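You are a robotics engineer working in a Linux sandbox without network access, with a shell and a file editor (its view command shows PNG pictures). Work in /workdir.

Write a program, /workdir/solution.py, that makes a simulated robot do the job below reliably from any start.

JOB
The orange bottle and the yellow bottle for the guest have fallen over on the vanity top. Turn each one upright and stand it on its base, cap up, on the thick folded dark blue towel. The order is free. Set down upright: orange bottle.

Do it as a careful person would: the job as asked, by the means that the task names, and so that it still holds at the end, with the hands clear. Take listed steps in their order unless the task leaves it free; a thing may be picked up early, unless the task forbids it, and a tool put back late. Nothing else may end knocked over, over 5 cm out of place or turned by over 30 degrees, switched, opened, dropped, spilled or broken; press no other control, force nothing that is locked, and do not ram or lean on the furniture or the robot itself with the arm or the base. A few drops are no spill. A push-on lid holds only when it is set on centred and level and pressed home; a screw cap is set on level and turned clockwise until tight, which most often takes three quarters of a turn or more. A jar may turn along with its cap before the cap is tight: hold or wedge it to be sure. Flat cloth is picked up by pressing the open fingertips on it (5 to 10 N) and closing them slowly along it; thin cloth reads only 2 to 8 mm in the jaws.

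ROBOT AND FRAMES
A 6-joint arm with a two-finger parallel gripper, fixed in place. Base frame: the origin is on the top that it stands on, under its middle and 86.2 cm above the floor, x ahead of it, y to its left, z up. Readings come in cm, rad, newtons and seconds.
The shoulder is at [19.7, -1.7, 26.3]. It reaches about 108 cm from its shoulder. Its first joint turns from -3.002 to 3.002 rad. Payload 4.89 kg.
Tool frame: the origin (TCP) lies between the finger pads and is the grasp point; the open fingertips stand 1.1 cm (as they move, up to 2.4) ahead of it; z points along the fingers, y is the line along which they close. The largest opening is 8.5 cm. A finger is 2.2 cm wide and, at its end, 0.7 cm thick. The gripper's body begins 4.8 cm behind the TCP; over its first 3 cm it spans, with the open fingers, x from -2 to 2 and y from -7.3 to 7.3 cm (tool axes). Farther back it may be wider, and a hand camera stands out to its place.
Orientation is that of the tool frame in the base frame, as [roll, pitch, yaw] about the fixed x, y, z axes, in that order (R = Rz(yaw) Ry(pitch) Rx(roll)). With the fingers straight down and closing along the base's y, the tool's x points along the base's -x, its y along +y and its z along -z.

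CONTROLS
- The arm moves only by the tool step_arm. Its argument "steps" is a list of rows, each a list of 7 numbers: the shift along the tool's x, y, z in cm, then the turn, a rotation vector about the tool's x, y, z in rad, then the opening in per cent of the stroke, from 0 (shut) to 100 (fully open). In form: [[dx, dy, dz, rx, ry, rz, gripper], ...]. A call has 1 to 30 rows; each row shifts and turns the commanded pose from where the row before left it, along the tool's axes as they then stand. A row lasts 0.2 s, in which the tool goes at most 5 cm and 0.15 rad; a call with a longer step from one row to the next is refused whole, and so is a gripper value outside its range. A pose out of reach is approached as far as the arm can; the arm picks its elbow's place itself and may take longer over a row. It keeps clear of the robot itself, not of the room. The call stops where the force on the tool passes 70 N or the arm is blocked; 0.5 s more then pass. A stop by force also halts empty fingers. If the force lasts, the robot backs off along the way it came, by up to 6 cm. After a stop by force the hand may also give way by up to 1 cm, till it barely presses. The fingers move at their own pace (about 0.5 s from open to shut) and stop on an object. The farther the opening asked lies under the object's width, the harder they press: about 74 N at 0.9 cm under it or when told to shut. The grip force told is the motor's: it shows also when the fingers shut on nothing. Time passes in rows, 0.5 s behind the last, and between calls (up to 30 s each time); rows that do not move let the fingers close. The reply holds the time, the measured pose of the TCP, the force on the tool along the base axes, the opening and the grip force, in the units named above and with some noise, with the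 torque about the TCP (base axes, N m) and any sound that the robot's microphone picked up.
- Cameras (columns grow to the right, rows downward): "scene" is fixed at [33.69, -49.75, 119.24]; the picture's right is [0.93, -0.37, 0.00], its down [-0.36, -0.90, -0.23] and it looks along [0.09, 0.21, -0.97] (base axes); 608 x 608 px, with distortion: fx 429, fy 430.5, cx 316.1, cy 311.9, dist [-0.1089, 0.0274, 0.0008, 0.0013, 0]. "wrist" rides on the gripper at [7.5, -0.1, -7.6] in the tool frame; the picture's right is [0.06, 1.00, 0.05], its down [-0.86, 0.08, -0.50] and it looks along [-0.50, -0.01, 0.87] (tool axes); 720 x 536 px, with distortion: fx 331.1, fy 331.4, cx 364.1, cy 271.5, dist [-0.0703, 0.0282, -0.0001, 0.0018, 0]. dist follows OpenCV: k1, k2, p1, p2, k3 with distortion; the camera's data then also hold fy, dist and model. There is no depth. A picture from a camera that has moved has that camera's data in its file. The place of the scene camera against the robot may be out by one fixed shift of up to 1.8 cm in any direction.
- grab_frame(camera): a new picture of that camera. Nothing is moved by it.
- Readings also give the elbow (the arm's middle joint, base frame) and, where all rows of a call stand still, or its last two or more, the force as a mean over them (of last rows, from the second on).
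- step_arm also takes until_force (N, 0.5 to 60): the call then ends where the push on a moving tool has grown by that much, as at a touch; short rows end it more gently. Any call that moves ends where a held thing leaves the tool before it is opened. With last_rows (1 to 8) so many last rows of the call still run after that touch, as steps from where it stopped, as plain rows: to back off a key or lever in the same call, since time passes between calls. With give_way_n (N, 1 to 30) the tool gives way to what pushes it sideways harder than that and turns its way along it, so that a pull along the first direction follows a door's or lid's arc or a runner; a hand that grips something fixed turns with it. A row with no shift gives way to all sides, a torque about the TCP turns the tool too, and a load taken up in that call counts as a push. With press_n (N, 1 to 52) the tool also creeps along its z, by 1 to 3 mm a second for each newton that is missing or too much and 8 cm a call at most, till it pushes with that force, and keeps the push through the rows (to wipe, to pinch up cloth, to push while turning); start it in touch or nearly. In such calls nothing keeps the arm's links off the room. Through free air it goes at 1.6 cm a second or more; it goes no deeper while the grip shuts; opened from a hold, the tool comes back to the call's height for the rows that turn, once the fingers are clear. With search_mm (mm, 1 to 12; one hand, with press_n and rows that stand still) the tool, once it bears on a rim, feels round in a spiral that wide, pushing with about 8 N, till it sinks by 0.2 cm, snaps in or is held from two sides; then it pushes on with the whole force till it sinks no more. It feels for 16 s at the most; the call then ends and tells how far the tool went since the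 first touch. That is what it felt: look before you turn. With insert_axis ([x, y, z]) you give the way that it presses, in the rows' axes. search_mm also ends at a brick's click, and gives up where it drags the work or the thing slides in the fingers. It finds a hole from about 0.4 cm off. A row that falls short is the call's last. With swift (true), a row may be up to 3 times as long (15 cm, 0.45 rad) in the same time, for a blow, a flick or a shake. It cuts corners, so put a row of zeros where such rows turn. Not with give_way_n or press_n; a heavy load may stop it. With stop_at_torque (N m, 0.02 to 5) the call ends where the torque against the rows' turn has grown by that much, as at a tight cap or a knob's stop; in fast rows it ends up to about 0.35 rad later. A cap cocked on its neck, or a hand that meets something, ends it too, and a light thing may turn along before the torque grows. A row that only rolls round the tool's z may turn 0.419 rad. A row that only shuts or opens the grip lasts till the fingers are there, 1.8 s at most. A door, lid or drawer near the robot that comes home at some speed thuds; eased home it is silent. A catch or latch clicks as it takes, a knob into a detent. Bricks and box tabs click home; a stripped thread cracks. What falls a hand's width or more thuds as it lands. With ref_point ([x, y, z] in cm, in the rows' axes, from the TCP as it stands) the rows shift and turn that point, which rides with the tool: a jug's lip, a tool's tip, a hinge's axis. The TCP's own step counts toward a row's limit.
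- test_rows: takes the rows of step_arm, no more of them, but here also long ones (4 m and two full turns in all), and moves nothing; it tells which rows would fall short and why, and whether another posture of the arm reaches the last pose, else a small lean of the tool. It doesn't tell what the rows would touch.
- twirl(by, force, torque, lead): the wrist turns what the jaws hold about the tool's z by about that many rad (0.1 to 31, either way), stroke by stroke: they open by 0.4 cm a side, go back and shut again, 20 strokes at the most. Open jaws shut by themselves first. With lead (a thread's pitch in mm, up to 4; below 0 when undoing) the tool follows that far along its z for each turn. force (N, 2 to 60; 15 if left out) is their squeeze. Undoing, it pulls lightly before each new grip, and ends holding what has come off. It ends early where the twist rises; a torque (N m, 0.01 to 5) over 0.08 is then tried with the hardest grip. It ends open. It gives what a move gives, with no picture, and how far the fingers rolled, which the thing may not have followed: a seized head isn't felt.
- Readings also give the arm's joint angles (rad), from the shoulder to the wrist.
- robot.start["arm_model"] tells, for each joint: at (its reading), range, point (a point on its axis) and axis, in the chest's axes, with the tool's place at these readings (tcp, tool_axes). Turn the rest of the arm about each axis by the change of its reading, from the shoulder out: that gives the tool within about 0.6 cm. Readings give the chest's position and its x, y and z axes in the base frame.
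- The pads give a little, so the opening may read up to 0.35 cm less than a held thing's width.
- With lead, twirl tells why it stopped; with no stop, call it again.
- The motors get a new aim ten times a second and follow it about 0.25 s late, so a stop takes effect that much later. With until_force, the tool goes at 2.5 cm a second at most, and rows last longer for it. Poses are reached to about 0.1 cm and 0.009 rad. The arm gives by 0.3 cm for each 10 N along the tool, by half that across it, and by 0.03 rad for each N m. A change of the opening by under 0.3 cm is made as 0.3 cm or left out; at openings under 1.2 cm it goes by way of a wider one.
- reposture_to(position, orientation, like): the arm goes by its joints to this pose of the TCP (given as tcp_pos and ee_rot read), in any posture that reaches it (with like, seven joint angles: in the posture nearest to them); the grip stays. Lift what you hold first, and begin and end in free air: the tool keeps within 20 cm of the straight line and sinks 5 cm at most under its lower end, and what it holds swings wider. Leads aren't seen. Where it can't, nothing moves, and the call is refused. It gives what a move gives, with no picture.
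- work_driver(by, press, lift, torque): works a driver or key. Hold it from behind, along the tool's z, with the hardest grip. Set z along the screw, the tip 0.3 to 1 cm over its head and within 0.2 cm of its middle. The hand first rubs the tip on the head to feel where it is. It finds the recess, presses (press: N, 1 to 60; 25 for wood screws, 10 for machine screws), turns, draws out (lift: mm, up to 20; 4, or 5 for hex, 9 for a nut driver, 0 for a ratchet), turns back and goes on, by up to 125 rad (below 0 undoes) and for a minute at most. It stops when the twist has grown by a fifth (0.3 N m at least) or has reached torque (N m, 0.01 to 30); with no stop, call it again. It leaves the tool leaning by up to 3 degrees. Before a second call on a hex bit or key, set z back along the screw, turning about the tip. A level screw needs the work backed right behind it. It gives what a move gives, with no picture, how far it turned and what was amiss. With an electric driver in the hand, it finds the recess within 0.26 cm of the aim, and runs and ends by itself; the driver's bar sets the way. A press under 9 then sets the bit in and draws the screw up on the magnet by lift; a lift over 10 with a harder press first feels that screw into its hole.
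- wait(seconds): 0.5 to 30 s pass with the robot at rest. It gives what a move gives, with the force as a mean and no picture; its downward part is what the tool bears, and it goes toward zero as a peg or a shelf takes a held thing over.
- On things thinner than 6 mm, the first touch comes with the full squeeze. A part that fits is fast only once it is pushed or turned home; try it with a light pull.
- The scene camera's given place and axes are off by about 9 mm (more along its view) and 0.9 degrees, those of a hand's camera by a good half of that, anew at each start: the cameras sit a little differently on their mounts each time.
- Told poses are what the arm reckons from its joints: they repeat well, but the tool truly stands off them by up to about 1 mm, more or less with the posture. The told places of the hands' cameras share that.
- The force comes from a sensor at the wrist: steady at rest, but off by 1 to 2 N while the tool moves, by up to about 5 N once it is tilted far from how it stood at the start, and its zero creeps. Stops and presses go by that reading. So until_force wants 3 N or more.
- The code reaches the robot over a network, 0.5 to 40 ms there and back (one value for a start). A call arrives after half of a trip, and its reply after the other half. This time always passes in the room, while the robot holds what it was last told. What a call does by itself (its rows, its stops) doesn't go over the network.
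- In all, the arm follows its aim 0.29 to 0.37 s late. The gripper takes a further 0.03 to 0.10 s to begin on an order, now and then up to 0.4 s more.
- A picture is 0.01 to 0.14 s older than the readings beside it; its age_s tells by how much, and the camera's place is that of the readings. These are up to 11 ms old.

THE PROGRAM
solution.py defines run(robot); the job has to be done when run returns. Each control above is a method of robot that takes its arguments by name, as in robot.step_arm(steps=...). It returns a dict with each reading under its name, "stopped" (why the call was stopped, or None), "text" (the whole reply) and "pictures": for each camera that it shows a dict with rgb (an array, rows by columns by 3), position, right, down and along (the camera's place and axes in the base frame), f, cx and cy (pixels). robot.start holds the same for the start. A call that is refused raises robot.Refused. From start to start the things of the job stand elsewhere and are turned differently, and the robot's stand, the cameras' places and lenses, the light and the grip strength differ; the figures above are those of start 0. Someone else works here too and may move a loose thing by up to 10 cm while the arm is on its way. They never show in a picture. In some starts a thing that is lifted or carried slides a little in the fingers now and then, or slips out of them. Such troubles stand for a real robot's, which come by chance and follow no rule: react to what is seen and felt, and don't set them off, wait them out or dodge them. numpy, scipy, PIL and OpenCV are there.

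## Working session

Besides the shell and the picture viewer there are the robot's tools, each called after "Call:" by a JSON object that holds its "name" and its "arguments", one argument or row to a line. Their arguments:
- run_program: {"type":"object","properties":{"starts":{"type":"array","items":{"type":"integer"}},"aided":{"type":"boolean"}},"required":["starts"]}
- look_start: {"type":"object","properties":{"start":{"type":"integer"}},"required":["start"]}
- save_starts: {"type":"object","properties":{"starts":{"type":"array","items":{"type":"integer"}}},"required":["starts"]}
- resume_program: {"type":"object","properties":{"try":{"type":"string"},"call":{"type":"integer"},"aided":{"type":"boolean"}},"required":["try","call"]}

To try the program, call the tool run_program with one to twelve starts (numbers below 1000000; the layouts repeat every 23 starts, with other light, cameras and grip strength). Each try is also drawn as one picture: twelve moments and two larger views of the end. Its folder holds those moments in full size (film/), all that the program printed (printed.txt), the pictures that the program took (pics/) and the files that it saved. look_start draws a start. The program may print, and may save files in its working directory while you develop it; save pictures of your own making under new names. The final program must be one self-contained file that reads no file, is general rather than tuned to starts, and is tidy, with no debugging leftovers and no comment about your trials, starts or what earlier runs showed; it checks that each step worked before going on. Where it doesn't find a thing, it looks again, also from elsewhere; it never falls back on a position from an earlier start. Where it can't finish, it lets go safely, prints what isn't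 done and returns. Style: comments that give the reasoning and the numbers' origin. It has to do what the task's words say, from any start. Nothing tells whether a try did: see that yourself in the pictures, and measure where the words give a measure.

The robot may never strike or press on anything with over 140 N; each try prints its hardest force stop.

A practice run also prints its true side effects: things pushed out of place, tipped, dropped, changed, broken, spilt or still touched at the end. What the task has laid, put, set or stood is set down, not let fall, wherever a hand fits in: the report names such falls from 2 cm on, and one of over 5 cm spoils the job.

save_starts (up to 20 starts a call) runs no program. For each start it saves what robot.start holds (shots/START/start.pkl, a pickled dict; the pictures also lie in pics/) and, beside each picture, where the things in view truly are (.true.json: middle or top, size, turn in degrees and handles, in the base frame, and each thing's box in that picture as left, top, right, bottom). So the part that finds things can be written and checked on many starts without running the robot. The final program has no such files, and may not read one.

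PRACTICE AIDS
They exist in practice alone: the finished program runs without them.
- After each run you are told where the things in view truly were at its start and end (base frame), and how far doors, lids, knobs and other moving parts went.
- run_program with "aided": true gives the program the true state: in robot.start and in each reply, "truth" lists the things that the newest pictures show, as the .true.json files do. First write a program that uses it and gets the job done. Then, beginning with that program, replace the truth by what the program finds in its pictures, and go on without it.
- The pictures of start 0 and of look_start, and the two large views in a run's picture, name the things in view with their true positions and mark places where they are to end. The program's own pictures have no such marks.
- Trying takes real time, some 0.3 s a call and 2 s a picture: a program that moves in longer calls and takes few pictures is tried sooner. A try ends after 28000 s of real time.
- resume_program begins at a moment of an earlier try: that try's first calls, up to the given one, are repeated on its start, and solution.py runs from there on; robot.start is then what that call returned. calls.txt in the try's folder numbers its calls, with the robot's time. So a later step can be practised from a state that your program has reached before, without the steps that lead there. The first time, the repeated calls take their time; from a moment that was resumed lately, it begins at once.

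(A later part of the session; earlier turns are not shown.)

View /workdir/tmp/final_a.png

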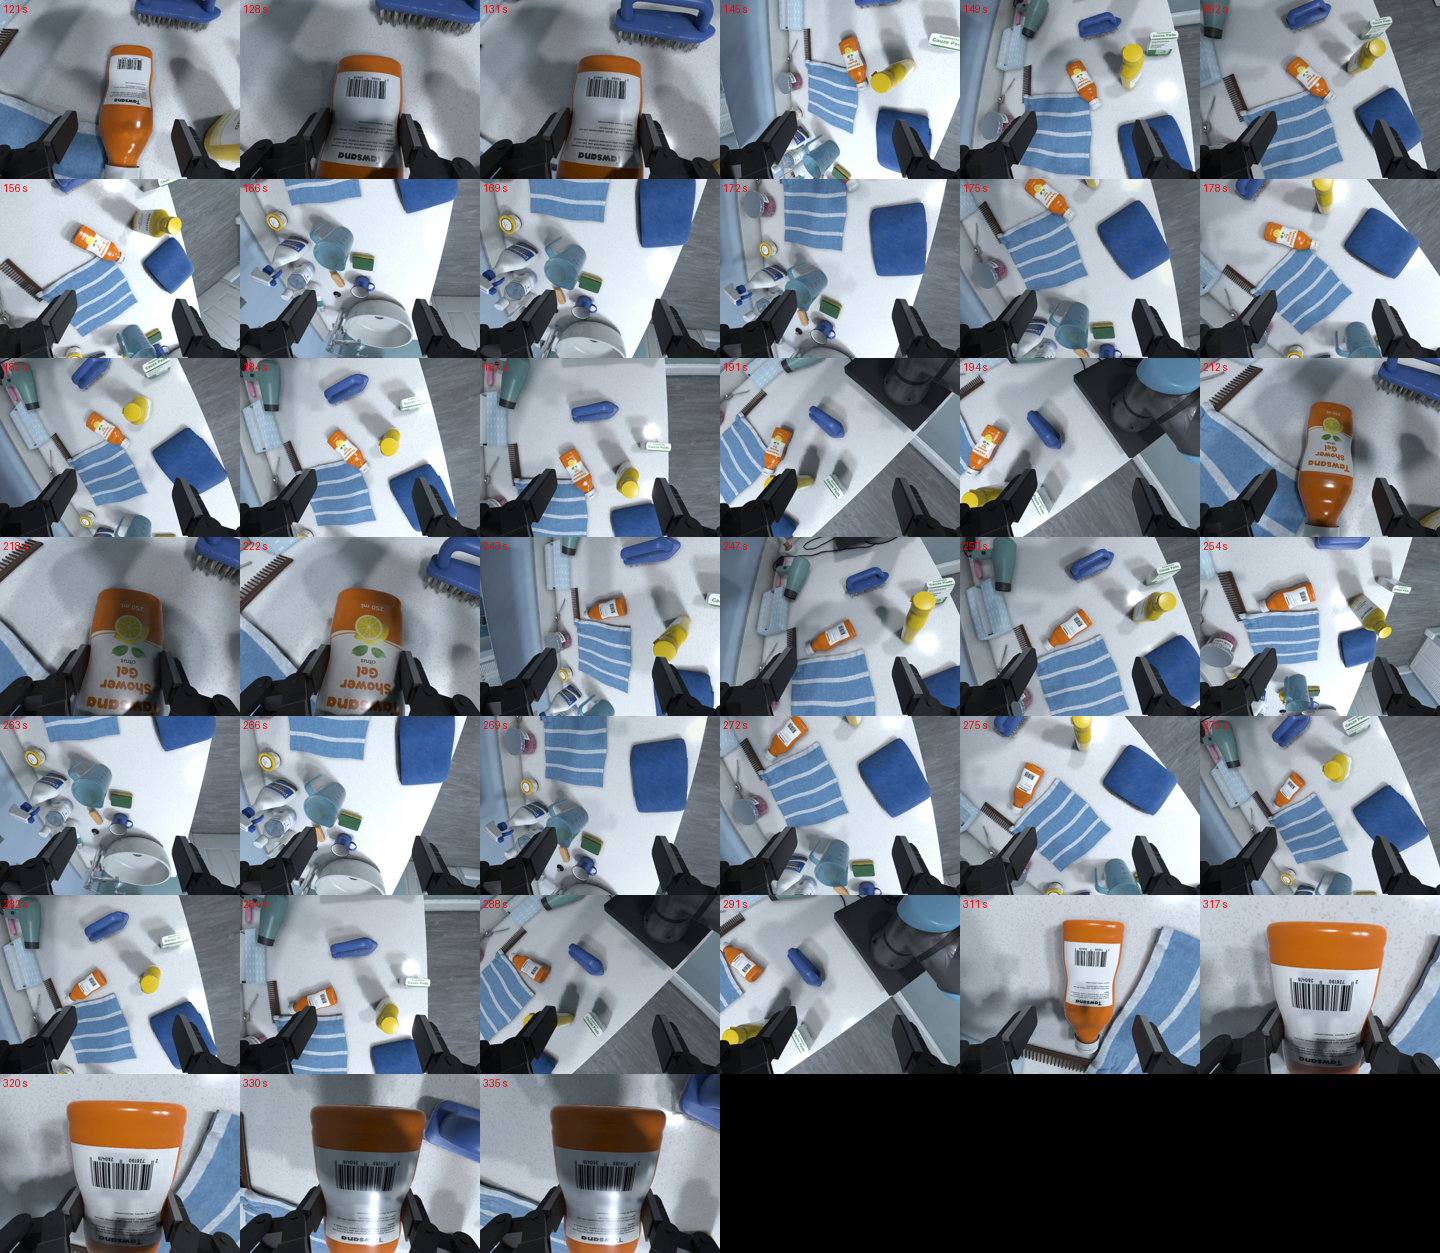

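View /workdir/tmp/final_b.png

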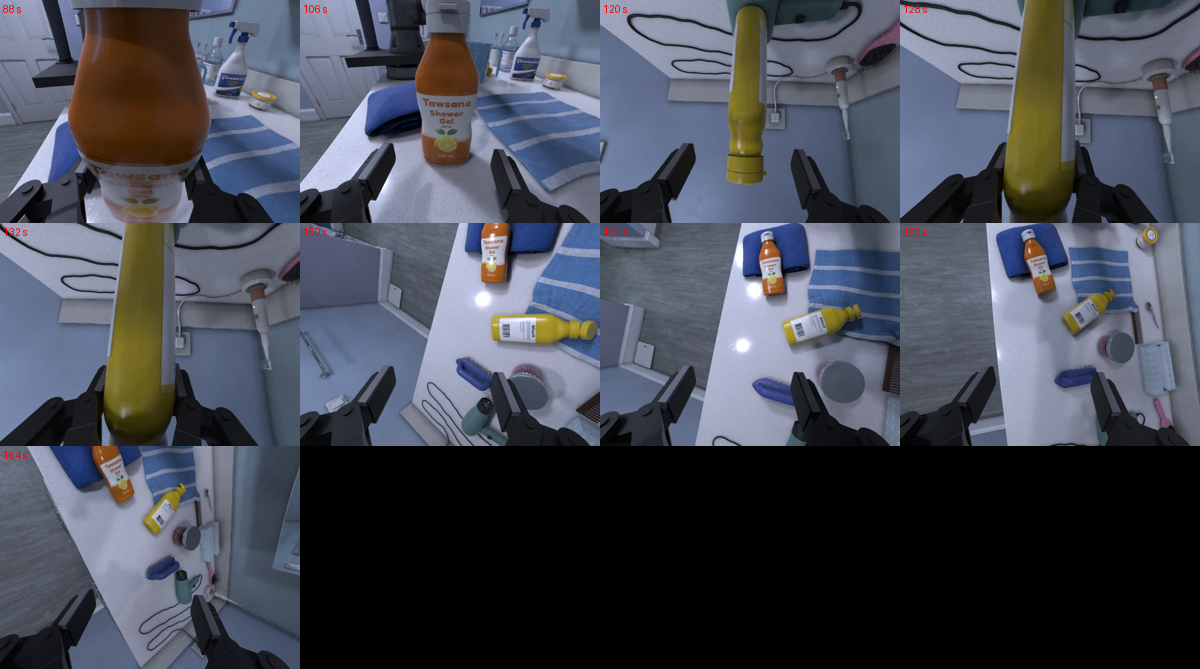

